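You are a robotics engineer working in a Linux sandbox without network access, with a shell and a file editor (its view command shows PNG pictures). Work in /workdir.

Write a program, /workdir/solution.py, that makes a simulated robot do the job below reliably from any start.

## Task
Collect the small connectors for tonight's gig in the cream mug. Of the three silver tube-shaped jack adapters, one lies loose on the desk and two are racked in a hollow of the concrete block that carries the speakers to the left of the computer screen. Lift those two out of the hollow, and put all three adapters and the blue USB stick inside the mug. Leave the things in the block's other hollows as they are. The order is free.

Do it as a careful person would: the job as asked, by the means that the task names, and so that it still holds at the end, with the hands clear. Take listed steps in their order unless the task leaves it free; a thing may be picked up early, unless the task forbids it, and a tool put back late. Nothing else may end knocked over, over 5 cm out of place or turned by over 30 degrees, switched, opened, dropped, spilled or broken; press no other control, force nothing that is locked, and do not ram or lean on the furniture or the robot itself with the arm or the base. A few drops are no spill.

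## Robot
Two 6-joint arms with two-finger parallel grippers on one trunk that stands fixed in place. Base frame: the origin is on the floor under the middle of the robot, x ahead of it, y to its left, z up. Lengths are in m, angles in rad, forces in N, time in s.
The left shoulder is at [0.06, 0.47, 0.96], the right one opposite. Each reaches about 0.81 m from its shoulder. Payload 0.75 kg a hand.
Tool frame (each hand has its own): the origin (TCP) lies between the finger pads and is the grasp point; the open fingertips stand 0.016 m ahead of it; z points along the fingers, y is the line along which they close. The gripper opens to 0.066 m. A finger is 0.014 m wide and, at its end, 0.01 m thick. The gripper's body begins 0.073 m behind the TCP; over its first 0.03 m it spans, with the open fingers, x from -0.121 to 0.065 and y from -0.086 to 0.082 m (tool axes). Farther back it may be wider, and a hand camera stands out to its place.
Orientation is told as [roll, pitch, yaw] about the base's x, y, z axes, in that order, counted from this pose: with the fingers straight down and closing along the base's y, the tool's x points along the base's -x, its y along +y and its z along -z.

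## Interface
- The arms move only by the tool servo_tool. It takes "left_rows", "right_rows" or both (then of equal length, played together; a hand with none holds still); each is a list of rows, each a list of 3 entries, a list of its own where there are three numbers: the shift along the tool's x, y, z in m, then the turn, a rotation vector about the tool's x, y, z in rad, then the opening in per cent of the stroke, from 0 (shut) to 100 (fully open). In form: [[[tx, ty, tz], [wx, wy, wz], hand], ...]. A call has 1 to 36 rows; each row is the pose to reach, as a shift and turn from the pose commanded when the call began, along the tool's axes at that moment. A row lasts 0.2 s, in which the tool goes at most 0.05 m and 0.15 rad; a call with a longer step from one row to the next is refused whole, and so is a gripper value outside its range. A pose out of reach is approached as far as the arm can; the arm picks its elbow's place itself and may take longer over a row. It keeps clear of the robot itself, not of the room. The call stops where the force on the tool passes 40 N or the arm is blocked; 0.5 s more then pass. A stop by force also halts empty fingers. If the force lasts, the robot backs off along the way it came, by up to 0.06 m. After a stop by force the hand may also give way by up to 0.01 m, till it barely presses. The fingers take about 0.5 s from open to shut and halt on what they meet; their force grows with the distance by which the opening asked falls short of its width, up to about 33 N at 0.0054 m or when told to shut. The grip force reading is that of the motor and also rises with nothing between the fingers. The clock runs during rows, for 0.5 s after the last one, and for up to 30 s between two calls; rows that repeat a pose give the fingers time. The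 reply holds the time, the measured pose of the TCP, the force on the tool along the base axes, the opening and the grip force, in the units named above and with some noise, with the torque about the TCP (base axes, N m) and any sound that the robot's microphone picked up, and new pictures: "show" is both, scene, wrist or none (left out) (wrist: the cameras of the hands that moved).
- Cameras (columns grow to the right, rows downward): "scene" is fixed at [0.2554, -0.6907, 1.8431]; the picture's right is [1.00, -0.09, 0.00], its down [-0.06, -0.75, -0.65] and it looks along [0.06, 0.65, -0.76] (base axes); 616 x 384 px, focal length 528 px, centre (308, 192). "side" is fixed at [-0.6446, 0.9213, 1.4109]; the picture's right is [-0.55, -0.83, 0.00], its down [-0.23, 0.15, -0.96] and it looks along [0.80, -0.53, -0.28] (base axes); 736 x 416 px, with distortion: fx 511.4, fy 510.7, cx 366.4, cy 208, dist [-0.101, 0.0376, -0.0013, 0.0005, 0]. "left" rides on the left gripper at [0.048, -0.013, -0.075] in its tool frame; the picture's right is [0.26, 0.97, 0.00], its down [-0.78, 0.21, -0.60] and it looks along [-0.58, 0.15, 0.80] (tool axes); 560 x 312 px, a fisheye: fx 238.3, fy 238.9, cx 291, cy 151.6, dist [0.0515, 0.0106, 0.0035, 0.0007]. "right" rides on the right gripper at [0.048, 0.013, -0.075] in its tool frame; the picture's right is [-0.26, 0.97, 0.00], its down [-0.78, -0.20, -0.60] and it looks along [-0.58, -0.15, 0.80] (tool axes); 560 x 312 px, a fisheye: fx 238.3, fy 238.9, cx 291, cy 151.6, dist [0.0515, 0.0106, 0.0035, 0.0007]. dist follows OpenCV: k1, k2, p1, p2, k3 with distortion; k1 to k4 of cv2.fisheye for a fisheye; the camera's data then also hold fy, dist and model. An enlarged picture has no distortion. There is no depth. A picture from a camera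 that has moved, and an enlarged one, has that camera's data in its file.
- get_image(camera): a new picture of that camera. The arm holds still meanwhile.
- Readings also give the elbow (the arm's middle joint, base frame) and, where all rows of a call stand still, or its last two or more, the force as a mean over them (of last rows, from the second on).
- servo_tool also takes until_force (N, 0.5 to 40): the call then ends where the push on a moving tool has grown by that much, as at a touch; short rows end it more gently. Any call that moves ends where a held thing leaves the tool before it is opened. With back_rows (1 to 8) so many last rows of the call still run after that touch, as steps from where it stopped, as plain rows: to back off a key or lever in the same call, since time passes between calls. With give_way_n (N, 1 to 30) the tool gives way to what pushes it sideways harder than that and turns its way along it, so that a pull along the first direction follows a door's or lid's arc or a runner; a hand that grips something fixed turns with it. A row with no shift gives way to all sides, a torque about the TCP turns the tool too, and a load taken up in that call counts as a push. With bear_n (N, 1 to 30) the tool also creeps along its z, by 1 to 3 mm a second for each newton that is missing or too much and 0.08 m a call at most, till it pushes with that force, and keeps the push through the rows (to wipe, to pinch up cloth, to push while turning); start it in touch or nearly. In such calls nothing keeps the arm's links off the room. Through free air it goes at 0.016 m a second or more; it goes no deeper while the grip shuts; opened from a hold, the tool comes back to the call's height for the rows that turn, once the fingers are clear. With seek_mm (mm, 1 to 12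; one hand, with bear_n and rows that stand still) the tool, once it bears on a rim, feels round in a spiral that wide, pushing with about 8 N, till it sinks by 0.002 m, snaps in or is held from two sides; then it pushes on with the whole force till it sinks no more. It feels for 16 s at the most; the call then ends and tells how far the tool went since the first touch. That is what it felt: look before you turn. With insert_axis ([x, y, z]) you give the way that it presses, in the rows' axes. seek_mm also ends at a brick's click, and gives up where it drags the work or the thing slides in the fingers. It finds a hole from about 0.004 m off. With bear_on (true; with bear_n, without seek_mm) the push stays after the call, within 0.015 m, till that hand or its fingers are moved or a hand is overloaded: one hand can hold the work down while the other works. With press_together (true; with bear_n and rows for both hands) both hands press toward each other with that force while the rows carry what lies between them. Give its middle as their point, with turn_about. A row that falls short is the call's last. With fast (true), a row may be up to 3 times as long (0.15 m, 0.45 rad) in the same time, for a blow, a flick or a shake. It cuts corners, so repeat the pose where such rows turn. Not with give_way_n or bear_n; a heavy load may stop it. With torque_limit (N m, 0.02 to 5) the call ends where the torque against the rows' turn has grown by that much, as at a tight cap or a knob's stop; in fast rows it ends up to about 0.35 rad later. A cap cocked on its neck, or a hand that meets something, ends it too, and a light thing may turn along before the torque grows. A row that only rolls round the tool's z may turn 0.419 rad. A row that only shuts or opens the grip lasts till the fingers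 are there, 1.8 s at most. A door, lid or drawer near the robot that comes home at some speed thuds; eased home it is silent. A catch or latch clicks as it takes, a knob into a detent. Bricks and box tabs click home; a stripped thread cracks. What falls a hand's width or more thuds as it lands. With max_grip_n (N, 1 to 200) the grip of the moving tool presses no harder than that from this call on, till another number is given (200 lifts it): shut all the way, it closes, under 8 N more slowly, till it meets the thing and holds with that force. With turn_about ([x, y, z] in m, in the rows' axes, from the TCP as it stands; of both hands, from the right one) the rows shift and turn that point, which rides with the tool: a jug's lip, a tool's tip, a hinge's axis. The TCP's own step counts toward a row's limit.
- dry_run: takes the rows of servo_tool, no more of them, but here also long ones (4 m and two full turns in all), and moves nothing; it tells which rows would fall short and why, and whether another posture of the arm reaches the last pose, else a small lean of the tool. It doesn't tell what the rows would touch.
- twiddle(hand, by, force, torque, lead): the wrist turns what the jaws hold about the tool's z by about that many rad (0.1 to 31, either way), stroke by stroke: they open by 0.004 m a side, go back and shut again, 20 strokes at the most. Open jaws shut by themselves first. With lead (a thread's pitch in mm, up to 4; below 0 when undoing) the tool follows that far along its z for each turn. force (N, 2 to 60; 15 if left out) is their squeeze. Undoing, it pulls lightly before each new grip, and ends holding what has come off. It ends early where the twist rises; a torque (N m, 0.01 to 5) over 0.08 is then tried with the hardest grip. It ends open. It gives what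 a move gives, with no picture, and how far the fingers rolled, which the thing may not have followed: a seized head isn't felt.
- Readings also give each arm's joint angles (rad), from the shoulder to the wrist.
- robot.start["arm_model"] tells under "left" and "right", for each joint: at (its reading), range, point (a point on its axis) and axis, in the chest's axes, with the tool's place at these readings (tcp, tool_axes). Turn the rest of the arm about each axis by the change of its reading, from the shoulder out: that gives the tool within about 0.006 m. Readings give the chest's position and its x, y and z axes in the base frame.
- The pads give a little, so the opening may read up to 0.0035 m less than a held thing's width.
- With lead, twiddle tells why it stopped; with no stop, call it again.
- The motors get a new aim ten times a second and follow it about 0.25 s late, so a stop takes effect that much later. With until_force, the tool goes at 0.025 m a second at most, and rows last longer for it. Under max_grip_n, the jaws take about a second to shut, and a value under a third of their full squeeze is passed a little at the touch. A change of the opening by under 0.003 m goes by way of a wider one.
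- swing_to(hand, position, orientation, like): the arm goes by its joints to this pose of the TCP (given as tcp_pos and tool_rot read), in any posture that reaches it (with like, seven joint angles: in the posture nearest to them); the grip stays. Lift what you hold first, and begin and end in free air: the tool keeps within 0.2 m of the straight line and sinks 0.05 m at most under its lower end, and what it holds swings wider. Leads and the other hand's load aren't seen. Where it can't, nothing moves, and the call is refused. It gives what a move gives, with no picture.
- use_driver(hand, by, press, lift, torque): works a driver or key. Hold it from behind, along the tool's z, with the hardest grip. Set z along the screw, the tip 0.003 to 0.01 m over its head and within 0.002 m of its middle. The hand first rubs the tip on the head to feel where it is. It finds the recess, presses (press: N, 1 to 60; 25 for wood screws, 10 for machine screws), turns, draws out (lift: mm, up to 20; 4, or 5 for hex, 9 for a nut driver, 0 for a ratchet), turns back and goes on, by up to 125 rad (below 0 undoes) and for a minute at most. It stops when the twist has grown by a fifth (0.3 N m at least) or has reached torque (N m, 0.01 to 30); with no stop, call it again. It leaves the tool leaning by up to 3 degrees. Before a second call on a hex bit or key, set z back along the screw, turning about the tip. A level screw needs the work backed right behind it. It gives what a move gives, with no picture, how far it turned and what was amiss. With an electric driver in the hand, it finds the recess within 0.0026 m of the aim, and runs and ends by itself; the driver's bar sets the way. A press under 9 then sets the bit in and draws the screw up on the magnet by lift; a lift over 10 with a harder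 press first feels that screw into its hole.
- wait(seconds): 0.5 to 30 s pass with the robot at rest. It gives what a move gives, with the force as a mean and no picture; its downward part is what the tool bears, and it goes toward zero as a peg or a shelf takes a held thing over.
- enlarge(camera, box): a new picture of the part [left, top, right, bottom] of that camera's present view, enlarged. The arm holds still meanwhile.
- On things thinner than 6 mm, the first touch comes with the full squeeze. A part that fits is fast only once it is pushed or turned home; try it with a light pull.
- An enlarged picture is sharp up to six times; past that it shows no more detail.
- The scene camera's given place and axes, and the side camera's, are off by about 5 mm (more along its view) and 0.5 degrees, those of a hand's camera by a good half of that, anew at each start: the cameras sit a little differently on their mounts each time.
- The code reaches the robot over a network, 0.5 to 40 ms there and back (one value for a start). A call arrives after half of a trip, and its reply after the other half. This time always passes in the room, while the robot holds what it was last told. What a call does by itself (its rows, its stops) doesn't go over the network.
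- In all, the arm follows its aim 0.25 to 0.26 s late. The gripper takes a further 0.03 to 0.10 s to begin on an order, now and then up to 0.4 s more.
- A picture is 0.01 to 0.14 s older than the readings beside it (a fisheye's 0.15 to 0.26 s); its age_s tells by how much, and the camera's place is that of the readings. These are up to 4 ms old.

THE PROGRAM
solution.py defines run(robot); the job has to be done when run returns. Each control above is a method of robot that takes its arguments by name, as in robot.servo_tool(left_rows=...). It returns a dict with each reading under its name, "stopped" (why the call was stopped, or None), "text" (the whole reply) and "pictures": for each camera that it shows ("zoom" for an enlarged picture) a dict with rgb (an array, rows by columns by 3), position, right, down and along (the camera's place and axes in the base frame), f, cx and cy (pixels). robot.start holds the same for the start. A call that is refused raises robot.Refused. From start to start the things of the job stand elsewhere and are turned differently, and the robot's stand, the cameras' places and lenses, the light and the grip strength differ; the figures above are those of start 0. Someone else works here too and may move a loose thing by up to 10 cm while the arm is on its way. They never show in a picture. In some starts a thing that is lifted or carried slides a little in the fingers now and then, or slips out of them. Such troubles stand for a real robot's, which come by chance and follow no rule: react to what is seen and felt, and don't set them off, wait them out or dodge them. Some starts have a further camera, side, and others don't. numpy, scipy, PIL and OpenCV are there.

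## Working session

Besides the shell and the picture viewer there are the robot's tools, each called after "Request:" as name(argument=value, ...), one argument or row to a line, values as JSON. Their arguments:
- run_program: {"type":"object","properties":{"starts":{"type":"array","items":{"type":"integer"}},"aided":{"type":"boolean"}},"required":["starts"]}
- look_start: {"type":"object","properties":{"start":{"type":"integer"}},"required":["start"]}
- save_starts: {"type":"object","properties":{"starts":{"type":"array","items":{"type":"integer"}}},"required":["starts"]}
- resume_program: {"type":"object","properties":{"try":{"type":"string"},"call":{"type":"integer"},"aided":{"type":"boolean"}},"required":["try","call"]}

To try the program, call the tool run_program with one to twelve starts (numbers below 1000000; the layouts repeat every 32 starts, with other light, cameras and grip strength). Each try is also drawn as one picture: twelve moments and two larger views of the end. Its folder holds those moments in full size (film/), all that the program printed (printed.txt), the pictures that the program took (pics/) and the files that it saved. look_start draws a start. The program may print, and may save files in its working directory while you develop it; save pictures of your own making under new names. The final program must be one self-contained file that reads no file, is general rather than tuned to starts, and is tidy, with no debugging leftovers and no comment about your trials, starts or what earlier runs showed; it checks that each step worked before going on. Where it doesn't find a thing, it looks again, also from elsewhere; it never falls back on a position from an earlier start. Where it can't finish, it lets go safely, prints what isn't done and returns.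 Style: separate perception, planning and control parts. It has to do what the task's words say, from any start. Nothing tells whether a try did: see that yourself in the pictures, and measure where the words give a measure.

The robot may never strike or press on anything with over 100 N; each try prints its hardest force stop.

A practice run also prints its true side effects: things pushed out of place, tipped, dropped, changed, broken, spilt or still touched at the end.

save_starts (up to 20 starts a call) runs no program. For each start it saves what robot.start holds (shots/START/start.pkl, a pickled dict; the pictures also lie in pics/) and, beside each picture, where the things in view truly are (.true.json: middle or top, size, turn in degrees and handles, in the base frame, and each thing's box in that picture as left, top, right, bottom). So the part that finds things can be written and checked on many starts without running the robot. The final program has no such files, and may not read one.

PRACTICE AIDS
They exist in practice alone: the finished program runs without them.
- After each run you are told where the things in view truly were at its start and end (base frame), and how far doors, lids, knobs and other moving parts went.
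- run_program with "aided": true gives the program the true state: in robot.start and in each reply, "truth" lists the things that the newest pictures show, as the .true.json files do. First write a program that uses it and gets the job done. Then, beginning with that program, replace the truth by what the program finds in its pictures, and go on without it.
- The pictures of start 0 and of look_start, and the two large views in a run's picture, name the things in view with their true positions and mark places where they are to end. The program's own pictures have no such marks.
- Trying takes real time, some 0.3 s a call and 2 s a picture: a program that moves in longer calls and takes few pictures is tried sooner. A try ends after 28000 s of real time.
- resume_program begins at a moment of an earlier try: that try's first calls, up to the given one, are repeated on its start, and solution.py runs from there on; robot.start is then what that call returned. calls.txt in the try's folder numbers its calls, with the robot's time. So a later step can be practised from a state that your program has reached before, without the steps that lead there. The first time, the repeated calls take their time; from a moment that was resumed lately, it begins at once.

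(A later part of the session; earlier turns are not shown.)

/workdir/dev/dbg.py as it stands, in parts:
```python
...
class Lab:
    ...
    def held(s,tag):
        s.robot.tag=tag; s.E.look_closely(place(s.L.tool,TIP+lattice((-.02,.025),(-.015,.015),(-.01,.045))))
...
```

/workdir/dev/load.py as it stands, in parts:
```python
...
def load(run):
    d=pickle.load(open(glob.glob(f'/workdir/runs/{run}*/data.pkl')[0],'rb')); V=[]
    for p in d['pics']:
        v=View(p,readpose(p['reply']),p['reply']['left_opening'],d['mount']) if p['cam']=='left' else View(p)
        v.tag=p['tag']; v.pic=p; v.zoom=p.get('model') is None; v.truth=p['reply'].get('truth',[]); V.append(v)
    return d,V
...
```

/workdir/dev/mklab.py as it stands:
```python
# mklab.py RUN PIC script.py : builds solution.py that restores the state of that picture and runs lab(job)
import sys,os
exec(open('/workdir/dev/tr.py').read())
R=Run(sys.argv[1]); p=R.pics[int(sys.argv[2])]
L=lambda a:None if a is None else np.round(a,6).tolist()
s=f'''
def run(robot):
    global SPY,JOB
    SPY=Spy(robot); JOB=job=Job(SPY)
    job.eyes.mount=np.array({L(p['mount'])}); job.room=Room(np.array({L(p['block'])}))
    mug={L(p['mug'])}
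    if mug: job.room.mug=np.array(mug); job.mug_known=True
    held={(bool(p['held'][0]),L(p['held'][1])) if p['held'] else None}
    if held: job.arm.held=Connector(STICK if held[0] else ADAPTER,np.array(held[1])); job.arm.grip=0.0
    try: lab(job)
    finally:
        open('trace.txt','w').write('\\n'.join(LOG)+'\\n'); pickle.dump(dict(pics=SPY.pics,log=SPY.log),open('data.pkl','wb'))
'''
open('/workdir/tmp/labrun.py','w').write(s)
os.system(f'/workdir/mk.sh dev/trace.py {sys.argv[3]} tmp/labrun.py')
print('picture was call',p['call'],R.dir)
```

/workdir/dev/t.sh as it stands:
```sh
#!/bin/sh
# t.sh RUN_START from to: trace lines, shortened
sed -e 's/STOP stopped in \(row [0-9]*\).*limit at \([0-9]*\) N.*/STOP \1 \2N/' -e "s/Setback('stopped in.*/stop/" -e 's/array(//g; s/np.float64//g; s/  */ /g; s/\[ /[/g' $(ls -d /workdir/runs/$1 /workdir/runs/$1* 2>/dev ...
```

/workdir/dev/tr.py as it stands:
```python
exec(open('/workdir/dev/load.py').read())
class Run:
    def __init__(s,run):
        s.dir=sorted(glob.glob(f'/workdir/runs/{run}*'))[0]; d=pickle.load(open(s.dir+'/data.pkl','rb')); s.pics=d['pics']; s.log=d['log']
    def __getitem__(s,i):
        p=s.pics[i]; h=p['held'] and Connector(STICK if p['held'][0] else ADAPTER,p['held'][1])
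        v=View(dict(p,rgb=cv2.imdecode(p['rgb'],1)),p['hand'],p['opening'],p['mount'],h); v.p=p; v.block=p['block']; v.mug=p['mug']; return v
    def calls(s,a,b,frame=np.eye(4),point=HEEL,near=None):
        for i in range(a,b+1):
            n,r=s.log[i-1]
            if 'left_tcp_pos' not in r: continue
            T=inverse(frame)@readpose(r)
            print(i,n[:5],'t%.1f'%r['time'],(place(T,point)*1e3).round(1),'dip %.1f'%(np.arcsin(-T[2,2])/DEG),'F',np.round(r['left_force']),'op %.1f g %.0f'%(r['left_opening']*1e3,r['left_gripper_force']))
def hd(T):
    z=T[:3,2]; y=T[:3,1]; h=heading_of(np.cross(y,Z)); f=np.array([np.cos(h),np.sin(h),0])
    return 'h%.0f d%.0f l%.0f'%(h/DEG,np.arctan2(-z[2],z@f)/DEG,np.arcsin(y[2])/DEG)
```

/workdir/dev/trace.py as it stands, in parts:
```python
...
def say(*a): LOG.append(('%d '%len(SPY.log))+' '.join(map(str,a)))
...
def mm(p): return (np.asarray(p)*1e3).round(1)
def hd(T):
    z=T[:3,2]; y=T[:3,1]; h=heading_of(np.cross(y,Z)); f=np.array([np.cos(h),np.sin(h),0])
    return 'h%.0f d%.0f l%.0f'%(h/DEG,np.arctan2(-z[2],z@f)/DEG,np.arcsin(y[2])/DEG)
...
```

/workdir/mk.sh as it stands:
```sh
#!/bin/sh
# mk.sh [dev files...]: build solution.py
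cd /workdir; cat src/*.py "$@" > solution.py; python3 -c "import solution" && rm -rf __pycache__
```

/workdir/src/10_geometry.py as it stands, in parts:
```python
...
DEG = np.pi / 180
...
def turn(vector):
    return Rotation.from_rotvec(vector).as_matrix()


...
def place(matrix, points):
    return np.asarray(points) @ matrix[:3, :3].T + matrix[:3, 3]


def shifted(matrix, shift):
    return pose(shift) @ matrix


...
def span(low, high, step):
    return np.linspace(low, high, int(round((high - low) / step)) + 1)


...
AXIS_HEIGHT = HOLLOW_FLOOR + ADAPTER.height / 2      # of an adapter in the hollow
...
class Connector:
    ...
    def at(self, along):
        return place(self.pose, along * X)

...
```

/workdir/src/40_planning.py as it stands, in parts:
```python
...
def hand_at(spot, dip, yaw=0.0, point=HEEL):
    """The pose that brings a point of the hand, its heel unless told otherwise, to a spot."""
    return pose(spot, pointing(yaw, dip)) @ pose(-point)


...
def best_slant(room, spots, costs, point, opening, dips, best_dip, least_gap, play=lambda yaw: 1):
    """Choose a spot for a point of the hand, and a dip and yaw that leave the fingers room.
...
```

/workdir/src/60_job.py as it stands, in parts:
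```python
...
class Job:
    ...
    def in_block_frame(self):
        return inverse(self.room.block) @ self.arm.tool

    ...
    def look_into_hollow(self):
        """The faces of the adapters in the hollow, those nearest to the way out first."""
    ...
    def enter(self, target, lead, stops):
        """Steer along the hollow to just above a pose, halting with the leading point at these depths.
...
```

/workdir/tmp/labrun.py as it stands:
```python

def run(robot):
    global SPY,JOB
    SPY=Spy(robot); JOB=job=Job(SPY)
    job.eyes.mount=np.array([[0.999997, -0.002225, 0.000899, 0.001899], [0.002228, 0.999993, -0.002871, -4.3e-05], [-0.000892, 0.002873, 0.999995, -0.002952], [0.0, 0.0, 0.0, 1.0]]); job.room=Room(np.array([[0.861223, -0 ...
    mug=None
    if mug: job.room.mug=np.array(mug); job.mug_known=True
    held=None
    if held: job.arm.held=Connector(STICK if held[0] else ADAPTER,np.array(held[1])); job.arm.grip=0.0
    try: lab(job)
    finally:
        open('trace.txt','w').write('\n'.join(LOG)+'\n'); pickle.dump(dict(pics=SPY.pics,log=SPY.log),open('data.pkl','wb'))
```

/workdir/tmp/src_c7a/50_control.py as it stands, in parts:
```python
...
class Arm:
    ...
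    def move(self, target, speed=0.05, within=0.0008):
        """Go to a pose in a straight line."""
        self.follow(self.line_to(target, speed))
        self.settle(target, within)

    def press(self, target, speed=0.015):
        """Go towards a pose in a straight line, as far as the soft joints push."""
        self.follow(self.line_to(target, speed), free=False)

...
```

```bash
cd /workdir && python3 dev/events.py 039 | sed "s/[0-9]* SOUND \['heard: thud'\]/T/g"; dev/t.sh 039_start190 25 175 210 | grep -v "plan_barrel\|find_mug"| head -50
```

```text
039_start189 in: jjju moves: |
039_start190 in: !jju moves: 34:j[592 283]>[93 11] |
039_start191 in: jjju moves: | T
039_start194 in: jjju moves: 27:j[642 333]>[41  1] 82:j[684 333]>[-5 -4] |
039_start196 in: jjju moves: 133:j[474 130]>[-4  7] |
039_start197 in: jjju moves: 48:j[615 300]>[-7  0] |
039_start199 in: jjj! moves: |
039_start200 in: jjju moves: |
039_start201 in: jjju moves: 46:j[714 302]>[-6 -3] 151:j[524 180]>[-4 -5] |
039_start203 in: jjju moves: 183:u[496  70]>[-17  67] | 96 hand did not get into the mug') 108 hand did not get into the mug') T 190 USB stick is not where it was')
039_start204 in: jjju moves: 26:m[456 -52]>[ 49 -29] | T
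039_start209 in: jjju moves: 101:j[645 281]>[-6 -3] |
32 find_barrel_faces p12 0.72[1.8 19.4 6.7] 0.69[6.8 -19.5 6.4] 0.24[75.3 -30.7 6. ] j[592 283 1000] y-58 t90 m[355 -3 847] y172 t0 j[614 250 1000] y-60 t90 j[424 130 806] y-90 t90 u[496 70 804] y-90 t90 3.9s
32 take_barrel
37 steer p13 heel [-11.8 -14.7 11.2] miss [0.2 0.8 -0.6] F [1. -0. -1.]
39 steer p14 heel [18.6 -17.9 11.6] miss [-0.2 0.6 -0.2] F [7. -7. 1.]
41 grip p14 op 11.8 held [5.8 0. 2.5 0. -107.7 0. ] j[685 294 1000] y-71 t90 m[355 -3 847] y172 t0 j[615 250 1000] y-62 t90 j[424 130 806] y-90 t90 u[496 70 804] y-90 t90
41 look_into_hollow
52 find_barrel_faces p20 0.76[87. -8.6 5.8] 0.36[92.9 -14.2 5.9] 0.25[95.5 -1.1 7.3] j[685 294 1000] y-71 t90 m[355 -3 847] y172 t0 j[541 234 1016] y-61 t92 j[424 130 806] y-90 t90 u[496 70 804] y-90 t90 3.6s
52 lay_at_edge
64 steer p23 heel [1.7 -0.7 3.3] miss [-0.2 -0.7 -0.8] F [4. -2. -1.]
66 look_into_hollow
78 find_barrel_faces p29 0.69[-8.9 -3.7 6.6] 0.65[90.3 -8.1 5.8] 0.37[94. -13.9 6.1] j[685 294 1000] y-71 t90 m[355 -3 847] y172 t0 j[593 256 1000] y-62 t90 j[424 130 806] y-90 t90 u[496 70 804] y-90 t90 3.3s
78 take_barrel
85 steer p30 heel [-21.8 -0.6 9.6] miss [-0.9 0. 0.8] F [0. 0. -1.]
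90 steer p31 heel [-1. -3.3 9. ] miss [-0. 0.3 0.2] F [4. -4. -3.]
92 grip p31 op 11.9 held [-3.6 0. 11.2 -0.1 -70.8 -0.1] j[685 294 1000] y-71 t90 m[355 -3 847] y172 t0 j[593 256 1000] y-64 t89 j[424 130 806] y-90 t90 u[496 70 804] y-90 t90
92 pull_forward
92 plan_hook_stroke p31 None 2.2s
92 look_into_hollow
103 find_barrel_faces p37 0.77[87. -8.6 6. ] 0.32[94.8 -14.1 6.6] 0.27[88.3 -1.3 6. ] j[685 294 1000] y-71 t90 m[355 -3 847] y172 t0 j[545 233 1010] y-64 t128 j[424 130 806] y-90 t90 u[496 70 804] y-90 t90 3.9s
103 deliver
104 plan_release p37 h-11 d70 l0 mid [-0.4 0.1 59. ] 1.4s
106 sight_mug p38 mug [370.5 -5. 802.8] held mid [-11.7 5.8 168.3] j[685 294 1000] y-71 t90 m[355 -3 847] y172 t0 j[360 1 973] y-131 t178 j[424 130 806] y-90 t90 u[496 70 804] y-90 t90
110 sight_mug p39 mug [370.8 -4.4 802.3] held mid [-1.1 -0.2 131.5] j[685 294 1000] y-71 t90 m[355 -3 847] y172 t0 j[371 -5 936] y-131 t178 j[424 130 806] y-90 t90 u[496 70 804] y-90 t90
117 fetch_racked
117 look_into_hollow
129 find_barrel_faces p46 0.76[92.4 -8.8 5.9] 0.37[95. -13.6 7. ] 0.26[94. -1. 6.9] j[685 294 1000] y-71 t90 m[355 -3 847] y172 t0 j[377 -1 813] y-130 t90 j[424 130 806] y-90 t90 u[496 70 804] y-90 t90 3.2s
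129 fetch_loose jack adapter
129 search jack adapter
133 find_connectors p47 0.59[425.2 133.2 805.4] h-10 3.5s
134 find_connectors p48 0.60[424.2 132.2 805.4] h0 1.2s
134 plan_desk_grasp p48 h180 d105 l0 tip [11. -0. -3.8] op 30 gap 17 0.0s
136 find_again p49 0.69[423.8 129.1 805.4] h1 0.7s
139 find_again p50 0.65[424.5 129.1 805.4] h1 0.5s
143 find_again p51 0.58[424.5 129.1 805.4] h2 0.7s
151 touch_down p51 798.9 F [-13. 12. 12.]
152 find_again p52 0.46[424.8 129.3 804.6] h2 0.5s
154 grip p52 op 11.8 held [-12. 0. 9.1 -178. -0.1 -23.9] j[685 294 1000] y-71 t90 m[355 -3 847] y172 t0 j[377 -1 813] y-130 t90 j[427 125 806] y-89 t92 u[496 70 804] y-90 t90
154 deliver
155 plan_release p52 h-86 d70 l0 mid [-0.1 1.2 70.3] 0.8s
157 sight_mug p53 mug [374.2 -3.9 802.6] held mid [2.8 13.4 163. ] j[685 294 1000] y-71 t90 m[355 -3 847] y172 t0 j[377 -1 813] y-130 t90 j[377 12 965] y0 t127 u[496 70 804] y-90 t90
159 sight_mug p54 mug [374. -4. 802.] held mid [-1.2 1.6 124.7] j[685 294 1000] y-71 t90 m[355 -3 847] y172 t0 j[377 -1 813] y-130 t90 j[373 0 927] y0 t127 u[496 70 804] y-90 t90
165 fetch_loose jack adapter
165 search jack adapter
168 find_connectors p55 3.1s
171 find_connectors p56 0.26[493.2 348.6 805.5] h0 0.25[449.7 347.1 805.5] h180 0.21[566.7 227.1 805.5] h-170 4.0s
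174 find_connectors p57 0.18[609.5 190.5 805.5] h80 2.8s
```

```bash
cd /workdir && python3 - <<'E'
import json,glob,collections
c=collections.OrderedDict()
for f in glob.glob('shots/0/pics/*.true.json')+glob.glob('shots/*/pics/*.true.json'):
    d=json.load(open(f))
    d=d if isinstance(d,list) else d.get('things',d)
    for t in d:
        if 'key' in t['name'] or 'button' in t['name']: continue
        c.setdefault(t['name'],(f.split('/')[1],t))
for k,(s,t) in c.items(): print(k,s,t.get('centre'),t.get('size'),t.get('yaw'),[a for a in t if a not in('name','centre','size','yaw','tilt','box')])
E
ls start0/pics
```

```text
jack adapter 0 [0.592, 0.283, 1.0] [0.013, 0.011, 0.048] -58.0 ['foot_top_z']
mug 0 [0.379, -0.068, 0.847] [0.116, 0.078, 0.095] -79.0 ['foot_top_z', 'handles']
usb stick 0 [0.496, 0.07, 0.804] [0.018, 0.009, 0.052] -90.0 ['foot_top_z']
floor lamp switch 0 [0.535, 0.93, 0.991] None None ['moves', 'axis', 'pivot', 'now', 'shut_open']
space bar 8 [0.387, -0.456, 0.807] None None ['moves', 'axis', 'now', 'shut_open']
interface level dial 30 [0.538, -0.231, 0.846] None None ['handles', 'moves', 'axis', 'pivot', 'now', 'shut_open']
wrist rest 16 [0.496, -0.433, 0.812] [0.114, 0.112, 0.025] -90.0 ['foot_top_z']
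000_left.json
000_left.png
000_right.json
000_right.png
000_scene.json
000_scene.png
000_side.json
000_side.png
```

View /workdir/start0/pics/000_scene.png

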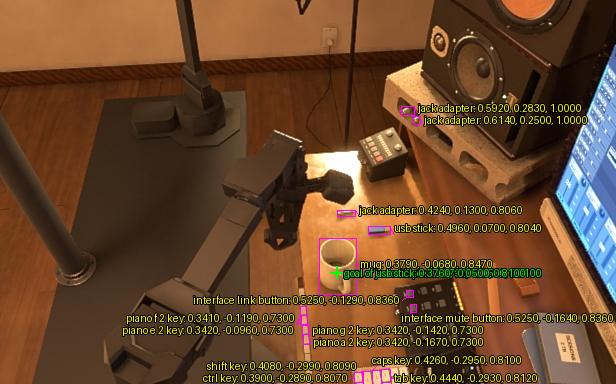

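```bash
cd /workdir
cat > tmp/lab.py <<'E'
def tb():
    out=[]
    for t in SPY.now:
        if t['name']=='jack adapter' and t['centre'][2]>.95:
            c=(np.array(t['centre'])-[.592,.283,1.0])@turn(28*DEG*Z)+[.0266,.0225,.0065]
            out.append('%s y%d t%d'%(mm(c),t['yaw']+62,t['tilt']))
    return ' '.join(out)
def lab(job):
    arm,room=job.arm,job.room; held=arm.held; tip=held.at(.046)
    face=np.array([.090,-.0082,AXIS_HEIGHT])
    def now(tag): say(tag,'tip',mm(place(job.in_block_frame(),tip)),tb(),np.round(SPY.rd['left_force']))
    arm.move(room.block@shifted(job.in_block_frame(),.006*Z),within=.003)
    side=-1
    xs=span(.104,.085,-.001)
    spots=np.column_stack([xs,0*xs+face[1]+side*.007,0*xs+AXIS_HEIGHT+.012])
    _,over=best_slant(room,spots,(xs[0]-xs)*1000,tip,arm.opening,span(-10,6,1)*DEG,0,.002)
    say('over',hd(over.tool),mm(place(over.tool,tip)),over.gap)
    job.enter(over.tool,held.at(.048),[.02,.07]); now('over')
    T=over.tool
    for d in [(0,0,-3),(0,1.5,-1.5),(0,1.5,-1.5),(0,1.5,-1.5)]+[(-3,2.5,-.5)]*5:
        T=shifted(T,np.array(d)*[1,-side,1]/1e3); arm.press(room.block@T); now(str(d))
    arm.move(room.block@shifted(job.in_block_frame(),.009*Z),within=.002); now('up')
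    job.way_out=job.leave_hollow; job.look_into_hollow(); now('end')
E
python3 dev/mklab.py 039_start190 32 tmp/lab.py
```

```text
picture was call 96 /workdir/runs/039_start190
```

Request:
resume_program(
  try="039_start190",
  call=92,
  aided=true,
)

```text
start 190: the program ran to its end; ended at 217 s after 31 calls; force stops 0; side effects: adapter is still touched; picture: runs/040_start190/film.png
truly, at the start (base frame, m): jack adapter middle [0.592, 0.283, 1.0], turned -58.0 degrees; mug middle [0.355, -0.003, 0.847], turned 172.0 degrees; jack adapter middle [0.614, 0.25, 1.0], turned -60.0 degrees; jack adapter middle [0.424, 0.13, 0.806], turned -90.0 degrees; usb stick middle [0.496, 0.07, 0.804], turned -90.0 degrees; ctrl key middle [0.39, -0.289, 0.807], slid to -0.0 (shut 0.0, open 0.002); shift key middle [0.408, -0.299, 0.809], slid to -0.0 (shut 0.0, open 0.002); fn key middle [0.389, -0.313, 0.807], slid to -0.0 (shut 0.0, open 0.002); caps key middle [0.426, -0.295, 0.81], slid to -0.0 (shut 0.0, open 0.002); interface link button middle [0.525, -0.129, 0.836], slid to -0.0 (shut 0.0, open 0.002); interface mute button middle [0.524, -0.165, 0.836], slid to -0.0 (shut 0.0, open 0.002); piano f 2 key middle [0.341, -0.119, 0.73], turned to -0.0 degrees (shut 0.0, open 3.0); piano g 2 key middle [0.342, -0.143, 0.73], turned to -0.0 degrees (shut 0.0, open 3.0); piano e 2 key middle [0.342, -0.096, 0.73], turned to -0.0 degrees (shut 0.0, open 3.0); piano a 2 key middle [0.342, -0.167, 0.73], turned to -0.0 degrees (shut 0.0, open 3.0); tab key middle [0.444, -0.293, 0.812], slid to -0.0 (shut 0.0, open 0.002)
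truly, at the end (base frame, m): jack adapter middle [0.685, 0.294, 1.0], turned -71.0 degrees; mug middle [0.355, -0.003, 0.847], turned 172.0 degrees; jack adapter middle [0.545, 0.235, 1.012], turned -107.0 degrees; jack adapter middle [0.424, 0.13, 0.806], turned -90.0 degrees; usb stick middle [0.496, 0.07, 0.804], turned -90.0 degrees; pocket tuner middle [0.661, 0.176, 1.013], turned -59.0 degrees; recorder record button middle [0.522, 0.242, 0.875], slid to -0.0 (shut 0.0, open 0.002); recorder play button middle [0.518, 0.26, 0.875], slid to -0.0 (shut 0.0, open 0.002); recorder check button middle [0.514, 0.278, 0.875], slid to -0.0 (shut 0.0, open 0.002); recorder new button middle [0.51, 0.296, 0.875], slid to -0.0 (shut 0.0, open 0.002); recorder power button middle [0.506, 0.314, 0.875], slid to -0.0 (shut 0.0, open 0.002); portable recorder middle [0.538, 0.283, 0.848], turned -78.0 degrees; concrete block middle [0.743, 0.219, 1.018], turned -62.0 degrees; wooden wedge middle [0.701, 0.069, 1.006], turned -130.0 degrees; active speaker middle [0.788, 0.22, 1.184], turned -68.0 degrees; router input 1 button middle [0.784, 0.105, 0.832], slid to -0.0 (shut 0.0, open 0.002)
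truly, parts that move: ctrl key slides from 0 (shut) to 2 (open) mm: -0 at the start, -0 to -0 on the way, -0 at the end; shift key slides from 0 (shut) to 2 (open) mm: -0 at the start, -0 to -0 on the way, -0 at the end; fn key slides from 0 (shut) to 2 (open) mm: -0 at the start, -0 to -0 on the way, -0 at the end; caps key slides from 0 (shut) to 2 (open) mm: -0 at the start, -0 to -0 on the way, -0 at the end; interface link button slides from 0 (shut) to 2 (open) mm: -0 at the start, -0 to -0 on the way, -0 at the end; interface mute button slides from 0 (shut) to 2 (open) mm: -0 at the start, -0 to -0 on the way, -0 at the end; piano f 2 key turns from 0 (shut) to 3 (open) degrees: -0 at the start, -0 to -0 on the way, -0 at the end; piano g 2 key turns from 0 (shut) to 3 (open) degrees: -0 at the start, -0 to -0 on the way, -0 at the end
```

```bash
cd /workdir && dev/t.sh 040_start190 0 200 170
```

```text
3 over h-6 d-2 l0 [91. -15.2 18.5] 0.003004658850313327
5 steer p0 heel [-19.7 -8.2 21.8] miss [0.8 -0.1 0.2] F [3. -2. -2.]
8 steer p1 heel [29.3 -11.3 22.3] miss [-0.2 -0.2 0.7] F [2. -1. -1.]
9 steer p1 heel [52.6 -11.4 21.4] miss [0.2 -0.3 -0.2] F [1. -1. -2.]
9 over tip [91.2 -15.4 18.3] [113.9 -11.4 6.5] y-9 t90 [69.6 -11.7 24.5] y-33 t106 [1. -1. -2.]
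10 (0, 0, -3) tip [91. -14.7 14.5] [113.9 -11.4 6.5] y-9 t90 [68.7 -11.2 20.5] y-33 t106 [2. -0. 5.]
11 (0, 1.5, -1.5) tip [92. -12.5 16.1] [113.9 -11.4 6.5] y-9 t90 [70.1 -8.6 22.5] y-33 t106 [11. -9. -6.]
12 (0, 1.5, -1.5) tip [92.2 -12.7 12. ] [113.9 -11.4 6.5] y-9 t90 [70.1 -8.6 19.5] y-27 t102 [1. -1. 6.]
13 (0, 1.5, -1.5) tip [91.6 -11.5 12.5] [113.9 -11.4 6.5] y-9 t90 [69.7 -7.2 20.5] y-27 t102 [16. -10. -7.]
14 (-3, 2.5, -0.5) tip [88.8 -8.8 12.2] [113.9 -11.4 6.5] y-9 t90 [66.6 -4.4 19.5] y-27 t101 [14. -10. -7.]
15 (-3, 2.5, -0.5) tip [85.9 -4.2 9.4] [113.9 -11.4 6.5] y-9 t90 [64.5 0.1 16.5] y-27 t102 [13. -9. -8.]
16 (-3, 2.5, -0.5) tip [82.7 -2.3 9.8] [113.9 -11.4 6.5] y-9 t90 [61. 2. 17.5] y-27 t102 [15. -10. -7.]
17 (-3, 2.5, -0.5) tip [78.9 0.6 9.3] [113.9 -11.4 6.5] y-9 t90 [57. 5.2 16.5] y-27 t102 [15. -10. -7.]
18 (-3, 2.5, -0.5) tip [75.6 1.8 7.9] [113.9 -11.4 6.5] y-9 t90 [53.9 5.7 15.5] y-27 t102 [16. -11. -8.]
20 up tip [75. 1.5 18.2] [113.9 -11.4 6.5] y-9 t90 [53. 6.2 25.5] y-27 t102 [1. -2. -2.]
20 look_into_hollow
31 find_barrel_faces p7 0.76[89.7 -8.7 5.8] 0.34[92.8 -13.6 5.8] 0.25[90.8 -3.8 6.9] j[685 294 1000] y-71 t90 m[355 -3 847] y172 t0 j[545 235 1012] y-107 t123 j[424 130 8
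31 end tip [-20.7 -0.2 2.8] [113.9 -11.4 6.5] y-9 t90 [-37.4 2.2 18.5] y-45 t123 [-1. 1. -2.]
```

```bash
cd /workdir && sed -i 's/side=-1/side=1/; s/0,\.002)$/0,.0005)/' tmp/lab.py && sed -i 's/; job.look_into_hollow(); now(.end.)//' tmp/lab.py && grep -n "side=\|best_slant\|way_out" tmp/lab.py && python3 dev/mklab.py 039_start190 32 tmp/lab.py
```

```text
13:    side=1
16:    _,over=best_slant(room,spots,(xs[0]-xs)*1000,tip,arm.opening,span(-10,6,1)*DEG,0,.0005)
23:    job.way_out=job.leave_hollow
picture was call 96 /workdir/runs/039_start190
```

Request:
resume_program(
  try="039_start190",
  call=92,
  aided=true,
)

```text
start 190: the program ran to its end; ended at 222 s after 31 calls; force stops 0; side effects: adapter is still touched; picture: runs/041_start190/film.png
truly, at the start (base frame, m): jack adapter middle [0.592, 0.283, 1.0], turned -58.0 degrees; mug middle [0.355, -0.003, 0.847], turned 172.0 degrees; jack adapter middle [0.614, 0.25, 1.0], turned -60.0 degrees; jack adapter middle [0.424, 0.13, 0.806], turned -90.0 degrees; usb stick middle [0.496, 0.07, 0.804], turned -90.0 degrees; ctrl key middle [0.39, -0.289, 0.807], slid to -0.0 (shut 0.0, open 0.002); shift key middle [0.408, -0.299, 0.809], slid to -0.0 (shut 0.0, open 0.002); fn key middle [0.389, -0.313, 0.807], slid to -0.0 (shut 0.0, open 0.002); caps key middle [0.426, -0.295, 0.81], slid to -0.0 (shut 0.0, open 0.002); interface link button middle [0.525, -0.129, 0.836], slid to -0.0 (shut 0.0, open 0.002); interface mute button middle [0.524, -0.165, 0.836], slid to -0.0 (shut 0.0, open 0.002); piano f 2 key middle [0.341, -0.119, 0.73], turned to -0.0 degrees (shut 0.0, open 3.0); piano g 2 key middle [0.342, -0.143, 0.73], turned to -0.0 degrees (shut 0.0, open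 3.0); piano e 2 key middle [0.342, -0.096, 0.73], turned to -0.0 degrees (shut 0.0, open 3.0); piano a 2 key middle [0.342, -0.167, 0.73], turned to -0.0 degrees (shut 0.0, open 3.0); tab key middle [0.444, -0.293, 0.812], slid to -0.0 (shut 0.0, open 0.002)
truly, at the end (base frame, m): mug middle [0.355, -0.003, 0.847], turned 172.0 degrees; jack adapter middle [0.639, 0.275, 1.019], turned -87.0 degrees; jack adapter middle [0.424, 0.13, 0.806], turned -90.0 degrees; usb stick middle [0.496, 0.07, 0.804], turned -90.0 degrees; pocket tuner middle [0.661, 0.176, 1.013], turned -59.0 degrees; concrete block middle [0.743, 0.219, 1.018], turned -62.0 degrees; recorder record button middle [0.522, 0.242, 0.875], slid to -0.0 (shut 0.0, open 0.002); recorder play button middle [0.518, 0.26, 0.875], slid to -0.0 (shut 0.0, open 0.002); portable recorder middle [0.538, 0.283, 0.848], turned -78.0 degrees; wooden wedge middle [0.701, 0.069, 1.006], turned -130.0 degrees; active speaker middle [0.788, 0.22, 1.184], turned -68.0 degrees; headphone splitter middle [0.9, 0.195, 0.864], turned -90.0 degrees; rack router middle [0.89, 0.087, 0.823], turned -90.0 degrees; left key middle [0.383, -0.561, 0.807], slid to -0.0 (shut 0.0, open 0.002); down key middle [0.382, -0.58, 0.807], slid to -0.0 (shut 0.0, open 0.002); ctrl key middle [0.383, -0.529, 0.807], slid to -0.0 (shut 0.0, open 0.002)
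truly, parts that move: ctrl key slides from 0 (shut) to 2 (open) mm: -0 at the start, -0 to -0 on the way, -0 at the end; shift key slides from 0 (shut) to 2 (open) mm: -0 at the start, -0 to -0 on the way, -0 at the end; fn key slides from 0 (shut) to 2 (open) mm: -0 at the start, -0 to -0 on the way, -0 at the end; caps key slides from 0 (shut) to 2 (open) mm: -0 at the start, -0 to -0 on the way, -0 at the end; interface link button slides from 0 (shut) to 2 (open) mm: -0 at the start, -0 to -0 on the way, -0 at the end; interface mute button slides from 0 (shut) to 2 (open) mm: -0 at the start, -0 to -0 on the way, -0 at the end; piano f 2 key turns from 0 (shut) to 3 (open) degrees: -0 at the start, -0 to -0 on the way, -0 at the end; piano g 2 key turns from 0 (shut) to 3 (open) degrees: -0 at the start, -0 to -0 on the way, -0 at the end
```

```bash
cd /workdir && dev/t.sh 041_start190 0 200 170
```

```text
3 over h0 d-2 l0 [95. -1.2 18.5] 0.0030058785536623903
13 steer p1 heel [-20.7 -0. 21.7] miss [0.1 -0. 0.1] F [0. 0. -3.]
16 steer p2 heel [30.2 -1.1 21.3] miss [0.9 0.2 -0.3] F [-4. 3. -1.]
19 steer p2 heel [56. -1.8 20.7] miss [-0.2 -0.6 -0.9] F [3. -1. -1.]
19 over tip [94.8 -1.8 17.4] [72.6 0.3 23.5] y-27 t106 [3. -1. -1.]
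20 (0, 0, -3) tip [94.8 -2.2 13.4] [73. -1. 19.5] y-27 t106 [-5. 4. 4.]
21 (0, 1.5, -1.5) tip [95.4 -3.2 13.7] [73.9 -1.5 20.5] y-27 t106 [-12. 10. 4.]
22 (0, 1.5, -1.5) tip [95.2 -5.8 12.1] [73.3 -4.6 18.5] y-27 t106 [-12. 10. 4.]
23 (0, 1.5, -1.5) tip [95.7 -6.7 13. ] [73.3 -4.6 19.5] y-26 t106 [-12. 12. 3.]
24 (-3, 2.5, -0.5) tip [92.4 -8.4 11.6] [69.7 -7.2 18.5] y-26 t106 [-10. 10. 4.]
25 (-3, 2.5, -0.5) tip [89.5 -10.1 11.8] [67. -8. 18.5] y-26 t106 [-7. 8. 3.]
26 (-3, 2.5, -0.5) tip [88. -10.2 10.9] [65.6 -8.5 17.5] y-25 t106 [-12. 14. 3.]
27 (-3, 2.5, -0.5) tip [86.9 -9.2 10.9] [64.8 -8. 17.5] y-25 t106 [-10. 14. 5.]
28 (-3, 2.5, -0.5) tip [86.8 -8.9 10.4] [64.8 -8. 17.5] y-25 t106 [-15. 14. 5.]
31 up tip [86.8 -7.7 19.2] [64.3 -6.6 25.5] y-25 t106 [-6. 5. -2.]
```

```bash
cd /workdir && cat > tmp/lab.py <<'E'
def tb():
    out=[]
    for t in SPY.now:
        if t['name']=='jack adapter' and t['centre'][2]>.95:
            c=(np.array(t['centre'])-[.592,.283,1.0])@turn(28*DEG*Z)+[.0266,.0225,.0065]
            out.append('%s y%d t%d'%(mm(c),t['yaw']+62,t['tilt']))
    return ' '.join(out)
def lab(job):
    arm,room=job.arm,job.room; held=arm.held; tip=held.at(.046)
    face=np.array([.090,-.0082,AXIS_HEIGHT])
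    def now(tag): say(tag,'tip',mm(place(job.in_block_frame(),tip)),tb(),np.round(SPY.rd['left_force']))
    arm.move(room.block@shifted(job.in_block_frame(),.006*Z),within=.003)
    job.way_out=job.leave_hollow
    for trial in range(3):
        side=-np.sign(face[1])
        xs=span(.104,.085,-.001)
        spots=np.column_stack([xs,0*xs+face[1]+side*.007,0*xs+AXIS_HEIGHT+.012])
        _,over=best_slant(room,spots,(xs[0]-xs)*1000,tip,arm.opening,span(-10,6,1)*DEG,0,.0005)
        say('over',hd(over.tool),mm(place(over.tool,tip)),over.gap)
        job.enter(over.tool,held.at(.048),[.02,.07]); now('over')
        p=place(over.tool,tip)+[.002,0,0]; yaw=0
        for d in [(0,0,-3),(0,2,-2),(0,2,-2)]+[(-3,2.5,-.5)]*4:
            p=p+np.array(d)*[1,-side,1]/1e3
            yaw=np.arcsin(np.sign(p[1])*max(abs(p[1])-.005,0)/p[0])
            T=hand_at(p,-DEG,yaw,tip); arm.press(room.block@T); now(str(d))
        arm.move(room.block@shifted(job.in_block_frame(),.009*Z),within=.002); now('up')
        face=job.look_into_hollow()[0]; now('end')
        if face[0]<.078: break
E
python3 dev/mklab.py 039_start190 32 tmp/lab.py
```

```text
picture was call 96 /workdir/runs/039_start190
```

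Request:
resume_program(
  try="039_start190",
  call=92,
  aided=true,
)

```text
start 190: the program ran to its end; ended at 319 s after 90 calls; force stops 0; side effects: adapter is still touched; picture: runs/042_start190/film.png
truly, at the start (base frame, m): jack adapter middle [0.592, 0.283, 1.0], turned -58.0 degrees; mug middle [0.355, -0.003, 0.847], turned 172.0 degrees; jack adapter middle [0.614, 0.25, 1.0], turned -60.0 degrees; jack adapter middle [0.424, 0.13, 0.806], turned -90.0 degrees; usb stick middle [0.496, 0.07, 0.804], turned -90.0 degrees; ctrl key middle [0.39, -0.289, 0.807], slid to -0.0 (shut 0.0, open 0.002); shift key middle [0.408, -0.299, 0.809], slid to -0.0 (shut 0.0, open 0.002); fn key middle [0.389, -0.313, 0.807], slid to -0.0 (shut 0.0, open 0.002); caps key middle [0.426, -0.295, 0.81], slid to -0.0 (shut 0.0, open 0.002); interface link button middle [0.525, -0.129, 0.836], slid to -0.0 (shut 0.0, open 0.002); interface mute button middle [0.524, -0.165, 0.836], slid to -0.0 (shut 0.0, open 0.002); piano f 2 key middle [0.341, -0.119, 0.73], turned to -0.0 degrees (shut 0.0, open 3.0); piano g 2 key middle [0.342, -0.143, 0.73], turned to -0.0 degrees (shut 0.0, open 3.0); piano e 2 key middle [0.342, -0.096, 0.73], turned to -0.0 degrees (shut 0.0, open 3.0); piano a 2 key middle [0.342, -0.167, 0.73], turned to -0.0 degrees (shut 0.0, open 3.0); tab key middle [0.444, -0.293, 0.812], slid to -0.0 (shut 0.0, open 0.002)
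truly, at the end (base frame, m): jack adapter middle [0.685, 0.29, 1.0], turned -51.0 degrees; mug middle [0.355, -0.003, 0.847], turned 172.0 degrees; jack adapter middle [0.546, 0.232, 1.009], turned -108.0 degrees; jack adapter middle [0.424, 0.13, 0.806], turned -90.0 degrees; usb stick middle [0.496, 0.07, 0.804], turned -90.0 degrees; pocket tuner middle [0.661, 0.176, 1.013], turned -59.0 degrees; recorder record button middle [0.522, 0.242, 0.875], slid to -0.0 (shut 0.0, open 0.002); recorder play button middle [0.518, 0.26, 0.875], slid to -0.0 (shut 0.0, open 0.002); recorder check button middle [0.514, 0.278, 0.875], slid to -0.0 (shut 0.0, open 0.002); recorder new button middle [0.51, 0.296, 0.875], slid to -0.0 (shut 0.0, open 0.002); recorder power button middle [0.506, 0.314, 0.875], slid to -0.0 (shut 0.0, open 0.002); portable recorder middle [0.538, 0.283, 0.848], turned -78.0 degrees; concrete block middle [0.743, 0.219, 1.018], turned -62.0 degrees; wooden wedge middle [0.701, 0.069, 1.006], turned -130.0 degrees; active speaker middle [0.788, 0.22, 1.184], turned -68.0 degrees; router input 1 button middle [0.784, 0.105, 0.832], slid to -0.0 (shut 0.0, open 0.002)
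truly, parts that move: ctrl key slides from 0 (shut) to 2 (open) mm: -0 at the start, -0 to -0 on the way, -0 at the end; shift key slides from 0 (shut) to 2 (open) mm: -0 at the start, -0 to -0 on the way, -0 at the end; fn key slides from 0 (shut) to 2 (open) mm: -0 at the start, -0 to -0 on the way, -0 at the end; caps key slides from 0 (shut) to 2 (open) mm: -0 at the start, -0 to -0 on the way, -0 at the end; interface link button slides from 0 (shut) to 2 (open) mm: -0 at the start, -0 to -0 on the way, -0 at the end; interface mute button slides from 0 (shut) to 2 (open) mm: -0 at the start, -0 to -0 on the way, -0 at the end; piano f 2 key turns from 0 (shut) to 3 (open) degrees: -0 at the start, -0 to -0 on the way, -0 at the end; piano g 2 key turns from 0 (shut) to 3 (open) degrees: -0 at the start, -0 to -0 on the way, -0 at the end
```

```bash
cd /workdir && dev/t.sh 042_start190 0 200 130
```

```text
3 over h0 d-2 l0 [95. -1.2 18.5] 0.0030058785536623903
7 steer p0 heel [-20.2 0.8 21.8] miss [0.5 0.8 0.2] F [7. -8. -2.]
11 steer p1 heel [30.1 -1. 20.6] miss [0.8 0.2 -1. ] F [3. -2. -1.]
14 steer p1 heel [56.1 -0.2 23.7] miss [-0.1 1. 2.1] F [5. -3. -0.]
14 over tip [94.9 -0.1 20.7] [73. 1.2 27.5] y-26 t106 [5. -3. -0.]
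15 (0, 0, -3) tip [97.4 -0.6 16.2] [75.3 1.1 22.5] y-28 t107 [-11. 8. 2.]
16 (0, 2, -2) tip [97.5 -2.4 12.8] [75.2 -1.1 19.5] y-28 t107 [-11. 8. 3.]
17 (0, 2, -2) tip [97.2 -5.2 10.6] [74.7 -4.2 17.5] y-29 t107 [-13. 10. 3.]
18 (-3, 2.5, -0.5) tip [93.8 -7.5 13. ] [72. -5. 19.5] y-30 t107 [16. -12. -8.]
19 (-3, 2.5, -0.5) tip [91.2 -10.2 12.1] [69.7 -7.2 19.5] y-31 t107 [11. -10. -7.]
20 (-3, 2.5, -0.5) tip [88.3 -12.2 11.2] [66.5 -8.9 18.5] y-33 t107 [13. -10. -8.]
21 (-3, 2.5, -0.5) tip [85.1 -15.6 11. ] [62.9 -11.5 18.5] y-34 t107 [14. -11. -6.]
22 up tip [84.4 -15.9 20.9] [62.9 -11.5 27.5] y-34 t107 [3. -0. -2.]
22 look_into_hollow
33 find_barrel_faces p7 0.72[90.1 -20.4 5.7] 0.35[101.2 -15.3 6.5] 0.26[135.1 -1.1 7. ] j[685 291 1000] y-51 t90 m[355 -3 847] y17
33 end tip [-20.8 -1.8 -0.8] [112.5 -14.1 6.5] y11 t90 [-38.4 0.4 13.5] y-47 t127 [3. -3. -2.]
33 over h-2 d-1 l0 [95. -13.4 18.5] 0.0006476299432235575
35 steer p8 heel [-20.4 -8.4 22.4] miss [0.2 0.6 0.1] F [2. -2. -2.]
40 steer p9 heel [29.9 -11.9 23.8] miss [0.6 0.1 1.6] F [2. -3. -2.]
41 steer p9 heel [56.6 -11.5 22.4] miss [0.4 0.6 0.1] F [-7. 4. -1.]
41 over tip [95.4 -12.8 18.6] [112.5 -14.1 6.5] y11 t90 [73.6 -10.4 25.5] y-30 t107 [-7. 4. -1.]
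42 (0, 0, -3) tip [96.2 -14.9 16.4] [112.5 -14.1 6.5] y11 t90 [74.5 -10.9 22.5] y-32 t107 [11. -12. -7.]
43 (0, 2, -2) tip [95.4 -17.5 16.1] [112.5 -14.1 6.5] y11 t90 [73.1 -13.6 22.5] y-33 t107 [11. -12. -7.]
44 (0, 2, -2) tip [94.3 -20.7 14.9] [112.5 -14.1 6.5] y11 t90 [71.7 -16.2 21.5] y-35 t107 [12. -13. -5.]
45 (-3, 2.5, -0.5) tip [93.1 -22.5 15. ] [112.5 -14.1 6.5] y11 t90 [71.2 -17.1 21.5] y-36 t107 [12. -12. -6.]
46 (-3, 2.5, -0.5) tip [91. -22.9 14.4] [112. -15. 6.5] y11 t90 [69. -17. 21.5] y-37 t106 [12. -11. -6.]
47 (-3, 2.5, -0.5) tip [89.6 -25.5 14.4] [112. -15. 6.5] y11 t90 [68.1 -18.8 21.5] y-38 t106 [14. -12. -6.]
48 (-3, 2.5, -0.5) tip [85.5 -28.8 10.2] [112. -15. 6.5] y11 t90 [64.4 -21.4 17.5] y-41 t106 [12. -12. -8.]
49 up tip [86.1 -28.8 18.5] [112. -15. 6.5] y11 t90 [64.4 -21.4 25.5] y-41 t106 [3. -2. -2.]
49 look_into_hollow
60 find_barrel_faces p15 0.71[91.3 -20.6 5.7] 0.34[105.6 -15.7 5.9] 0.22[133.5 -9.6 6. ] j[685 290 1000] y-51 t90 m[355 -3 847] y1
60 end tip [-21.3 -1.3 3.5] [112. -15. 6.5] y11 t90 [-38.4 0.4 17.5] y-46 t127 [-1. 1. -3.]
60 over h-4 d-1 l0 [93. -13.6 18.5] 0.001671937930041341
65 steer p16 heel [-20.6 -8. 22.3] miss [-0.1 -0.1 -0. ] F [6. -6. -3.]
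68 steer p17 heel [29.6 -11.3 21.5] miss [0.1 -0.3 -0.7] F [-0. -1. -2.]
71 steer p17 heel [54.8 -11.3 23.3] miss [0.4 -0.3 1. ] F [3. -3. -2.]
71 over tip [93.4 -14.1 19.6] [112. -15. 6.5] y11 t90 [71.4 -10.4 26.5] y-30 t106 [3. -3. -2.]
72 (0, 0, -3) tip [95.6 -13.1 17.1] [112. -15. 6.5] y11 t90 [73.2 -9.1 24.5] y-31 t107 [11. -10. -7.]
73 (0, 2, -2) tip [95.3 -16. 14.9] [112. -15. 6.5] y11 t90 [73.2 -11.3 21.5] y-33 t106 [12. -13. -7.]
74 (0, 2, -2) tip [94.1 -18.9 14.2] [112. -15. 6.5] y11 t90 [71.8 -14. 21.5] y-34 t106 [12. -12. -6.]
75 (-3, 2.5, -0.5) tip [92. -20.3 14.1] [112. -15. 6.5] y11 t90 [70.4 -14.4 21.5] y-35 t106 [13. -11. -7.]
76 (-3, 2.5, -0.5) tip [89. -23.2 13.9] [112. -15. 6.5] y11 t90 [67.7 -17.4 21.5] y-37 t106 [13. -12. -7.]
77 (-3, 2.5, -0.5) tip [85.4 -26.4 12.8] [112. -15. 6.5] y11 t90 [64.5 -19.2 20.5] y-39 t106 [13. -10. -7.]
78 (-3, 2.5, -0.5) tip [83.5 -28.3 11.1] [112. -15. 6.5] y11 t90 [62.7 -20.5 18.5] y-42 t106 [13. -11. -8.]
79 up tip [84. -28.4 21.5] [112. -15. 6.5] y11 t90 [62.7 -20.5 28.5] y-42 t106 [7. -3. -2.]
79 look_into_hollow
90 find_barrel_faces p23 0.71[90.4 -20.6 5.7] 0.32[100.4 -16. 6.9] 0.21[135. -0.6 6.9] j[685 290 1000] y-51 t90 m[355 -3 847] y172
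90 end tip [-20.4 -3.6 1.4] [112. -15. 6.5] y11 t90 [-38. -0.9 15.5] y-46 t127 [5. -5. -1.]
```

```bash
cd /workdir
dev/t.sh 039_start203 75 125 200 | grep -v plan_barrel; echo; dev/t.sh 039_start194 20 100 150 | grep -v "find_mug\|sight_mug"
```

```text
78 steer p26 heel [14.9 17.5 13.4] miss [0.4 -1.1 1.6] F [-0. 3. -3.]
80 grip p26 op 11.6 held [5.7 -0. 3. -0. -108.1 -0. ] j[594 280 1000] y-63 t91 m[386 -8 847] y15 t0 j[369 -23 831] y1 t180 j[424 130 806] y-90 t90 u[496 70 804] y-90 t90
80 deliver
86 plan_release p26 h92 d110 l0 mid [0.3 -7.2 64.7] 0.9s
88 find_mug p27 ([366.4, -16.9, 808.3]), 0.61) 0.4s
88 sight_mug p27 mug [366.4 -16.9 808.3] held mid [3.3 7. 166.7] j[371 -8 971] y4 t178 m[386 -8 847] y15 t0 j[369 -23 831] y1 t180 j[424 130 806] y-90 t90 u[496 70 804] y-90 t90
90 find_mug p28 ([367.1, -16. , 807.3]), 0.64) 0.2s
90 sight_mug p28 mug [367.1 -16. 807.3] held mid [-1.6 -6.6 131.5] j[367 -21 935] y4 t178 m[386 -8 847] y15 t0 j[369 -23 831] y1 t180 j[424 130 806] y-90 t90 u[496 70 804] y-90 t90
96 EXC in deliver Setback('the hand did not get into the mug')
98 deliver
98 plan_release p28 h92 d110 l0 mid [0.3 -7.2 64.7] 0.6s
100 find_mug p29 ([366.5, -16.4, 808.9]), 0.56) 0.4s
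100 sight_mug p29 mug [366.5 -16.4 808.9] held mid [1. 8.1 165.8] j[369 -6 972] y5 t179 m[386 -9 847] y15 t0 j[369 -23 831] y2 t180 j[424 130 806] y-90 t90 u[496 70 804] y-90 t90
103 find_mug p30 ([367. , -16.3, 805.6]), 0.58) 0.2s
103 sight_mug p30 mug [367. -16.3 805.6] held mid [1.1 -7.2 134.2] j[369 -21 937] y6 t179 m[386 -9 847] y15 t0 j[369 -23 831] y2 t180 j[424 130 806] y-90 t90 u[496 70 804] y-90 t90
108 EXC in deliver Setback('the hand did not get into the mug')
110 deliver
110 plan_release p30 h92 d110 l0 mid [0.3 -7.2 64.7] 0.9s
112 find_mug p31 ([366.5, -16.8, 808.2]), 0.6) 0.3s
112 sight_mug p31 mug [366.5 -16.8 808.2] held mid [0.1 7.3 162.8] j[368 -6 970] y6 t176 m[386 -9 847] y15 t0 j[370 -18 813] y3 t90 j[424 130 806] y-90 t90 u[496 70 804] y-90 t90
114 find_mug p32 ([367. , -16.4, 808.7]), 0.64) 0.2s
114 sight_mug p32 mug [367. -16.4 808.7] held mid [-1. -7.5 128.7] j[367 -20 936] y6 t176 m[386 -9 847] y15 t0 j[370 -18 813] y3 t90 j[424 130 806] y-90 t90 u[496 70 804] y-90 t90
121 fetch_racked
121 look_into_hollow

20 with_handle p5 24 0.0s
20 fetch_racked
20 look_into_hollow
32 find_barrel_faces p12 0.69[6.5 -19.5 6.4] 0.53[37.7 0.9 5.9] 0.33[121.2 -1.6 7.1] j[683 334 1000] y-59 t90 m[426 73 847] y24 t0 j[664 300 1000] y-6
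32 plan_barrel_grasp p12 h0 d18 l0 heel [18.5 -18.5 3.8] op 20 gap 2.8 1.2s
32 plan_barrel_grasp p12 h0 d15 l0 heel [43.7 0.9 3.8] op 24 gap 3.0 1.5s
32 plan_barrel_grasp p12 h0 d18 l0 heel [18.5 -18.5 3.8] op 20 gap 2.8 1.1s
32 take_barrel
39 steer p14 heel [-11.4 -15.2 11.9] miss [0.6 0.3 0.1] F [4. -2. -1.]
42 steer p15 heel [18.8 -18.7 13. ] miss [0.3 -0.2 1.2] F [-2. 1. -1.]
44 grip p15 op 11.6 held [5.6 -0. 3.1 -0.2 -107.7 -0.3] j[683 334 1000] y-59 t90 m[426 73 847] y24 t0 j[665 300 1000] y-63 t91 j[474 180 806] y-90 t90
44 deliver
48 plan_release p15 h86 d100 l0 mid [-0. -0.9 59.6] 1.4s
57 fetch_racked
57 look_into_hollow
69 find_barrel_faces p24 0.75[39.4 1. 6.1] 0.26[62. 2.6 6. ] 0.24[115.1 -9.5 6.8] j[683 334 1000] y-59 t90 m[426 73 847] y24 t0 j[409 71 813] y-3 t90 
69 plan_barrel_grasp p24 h0 d15 l0 heel [45.4 1. 3.8] op 24 gap 3.0 1.1s
69 plan_barrel_grasp p24 h0 d15 l0 heel [45.4 1. 3.8] op 24 gap 3.0 1.1s
69 take_barrel
73 steer p25 heel [-10.9 1.1 7.9] miss [1.1 1.1 0.4] F [7. -7. -0.]
77 steer p26 heel [32.1 0.6 8.1] miss [0.8 -0.5 0.6] F [7. -4. -0.]
79 steer p26 heel [45.5 0.4 7.8] miss [0.1 -0.6 0.2] F [1. 1. -0.]
81 grip p26 op 11.8 held [2.7 0. 8.4 0.1 -104.9 0.1] j[684 333 1000] y-60 t90 m[426 73 847] y24 t0 j[409 71 813] y-3 t90 j[474 180 806] y-90 t90 u[546
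81 deliver
86 plan_release p26 h71 d110 l0 mid [-2.4 -7.2 59.2] 1.4s
96 fetch_racked
96 look_into_hollow
```

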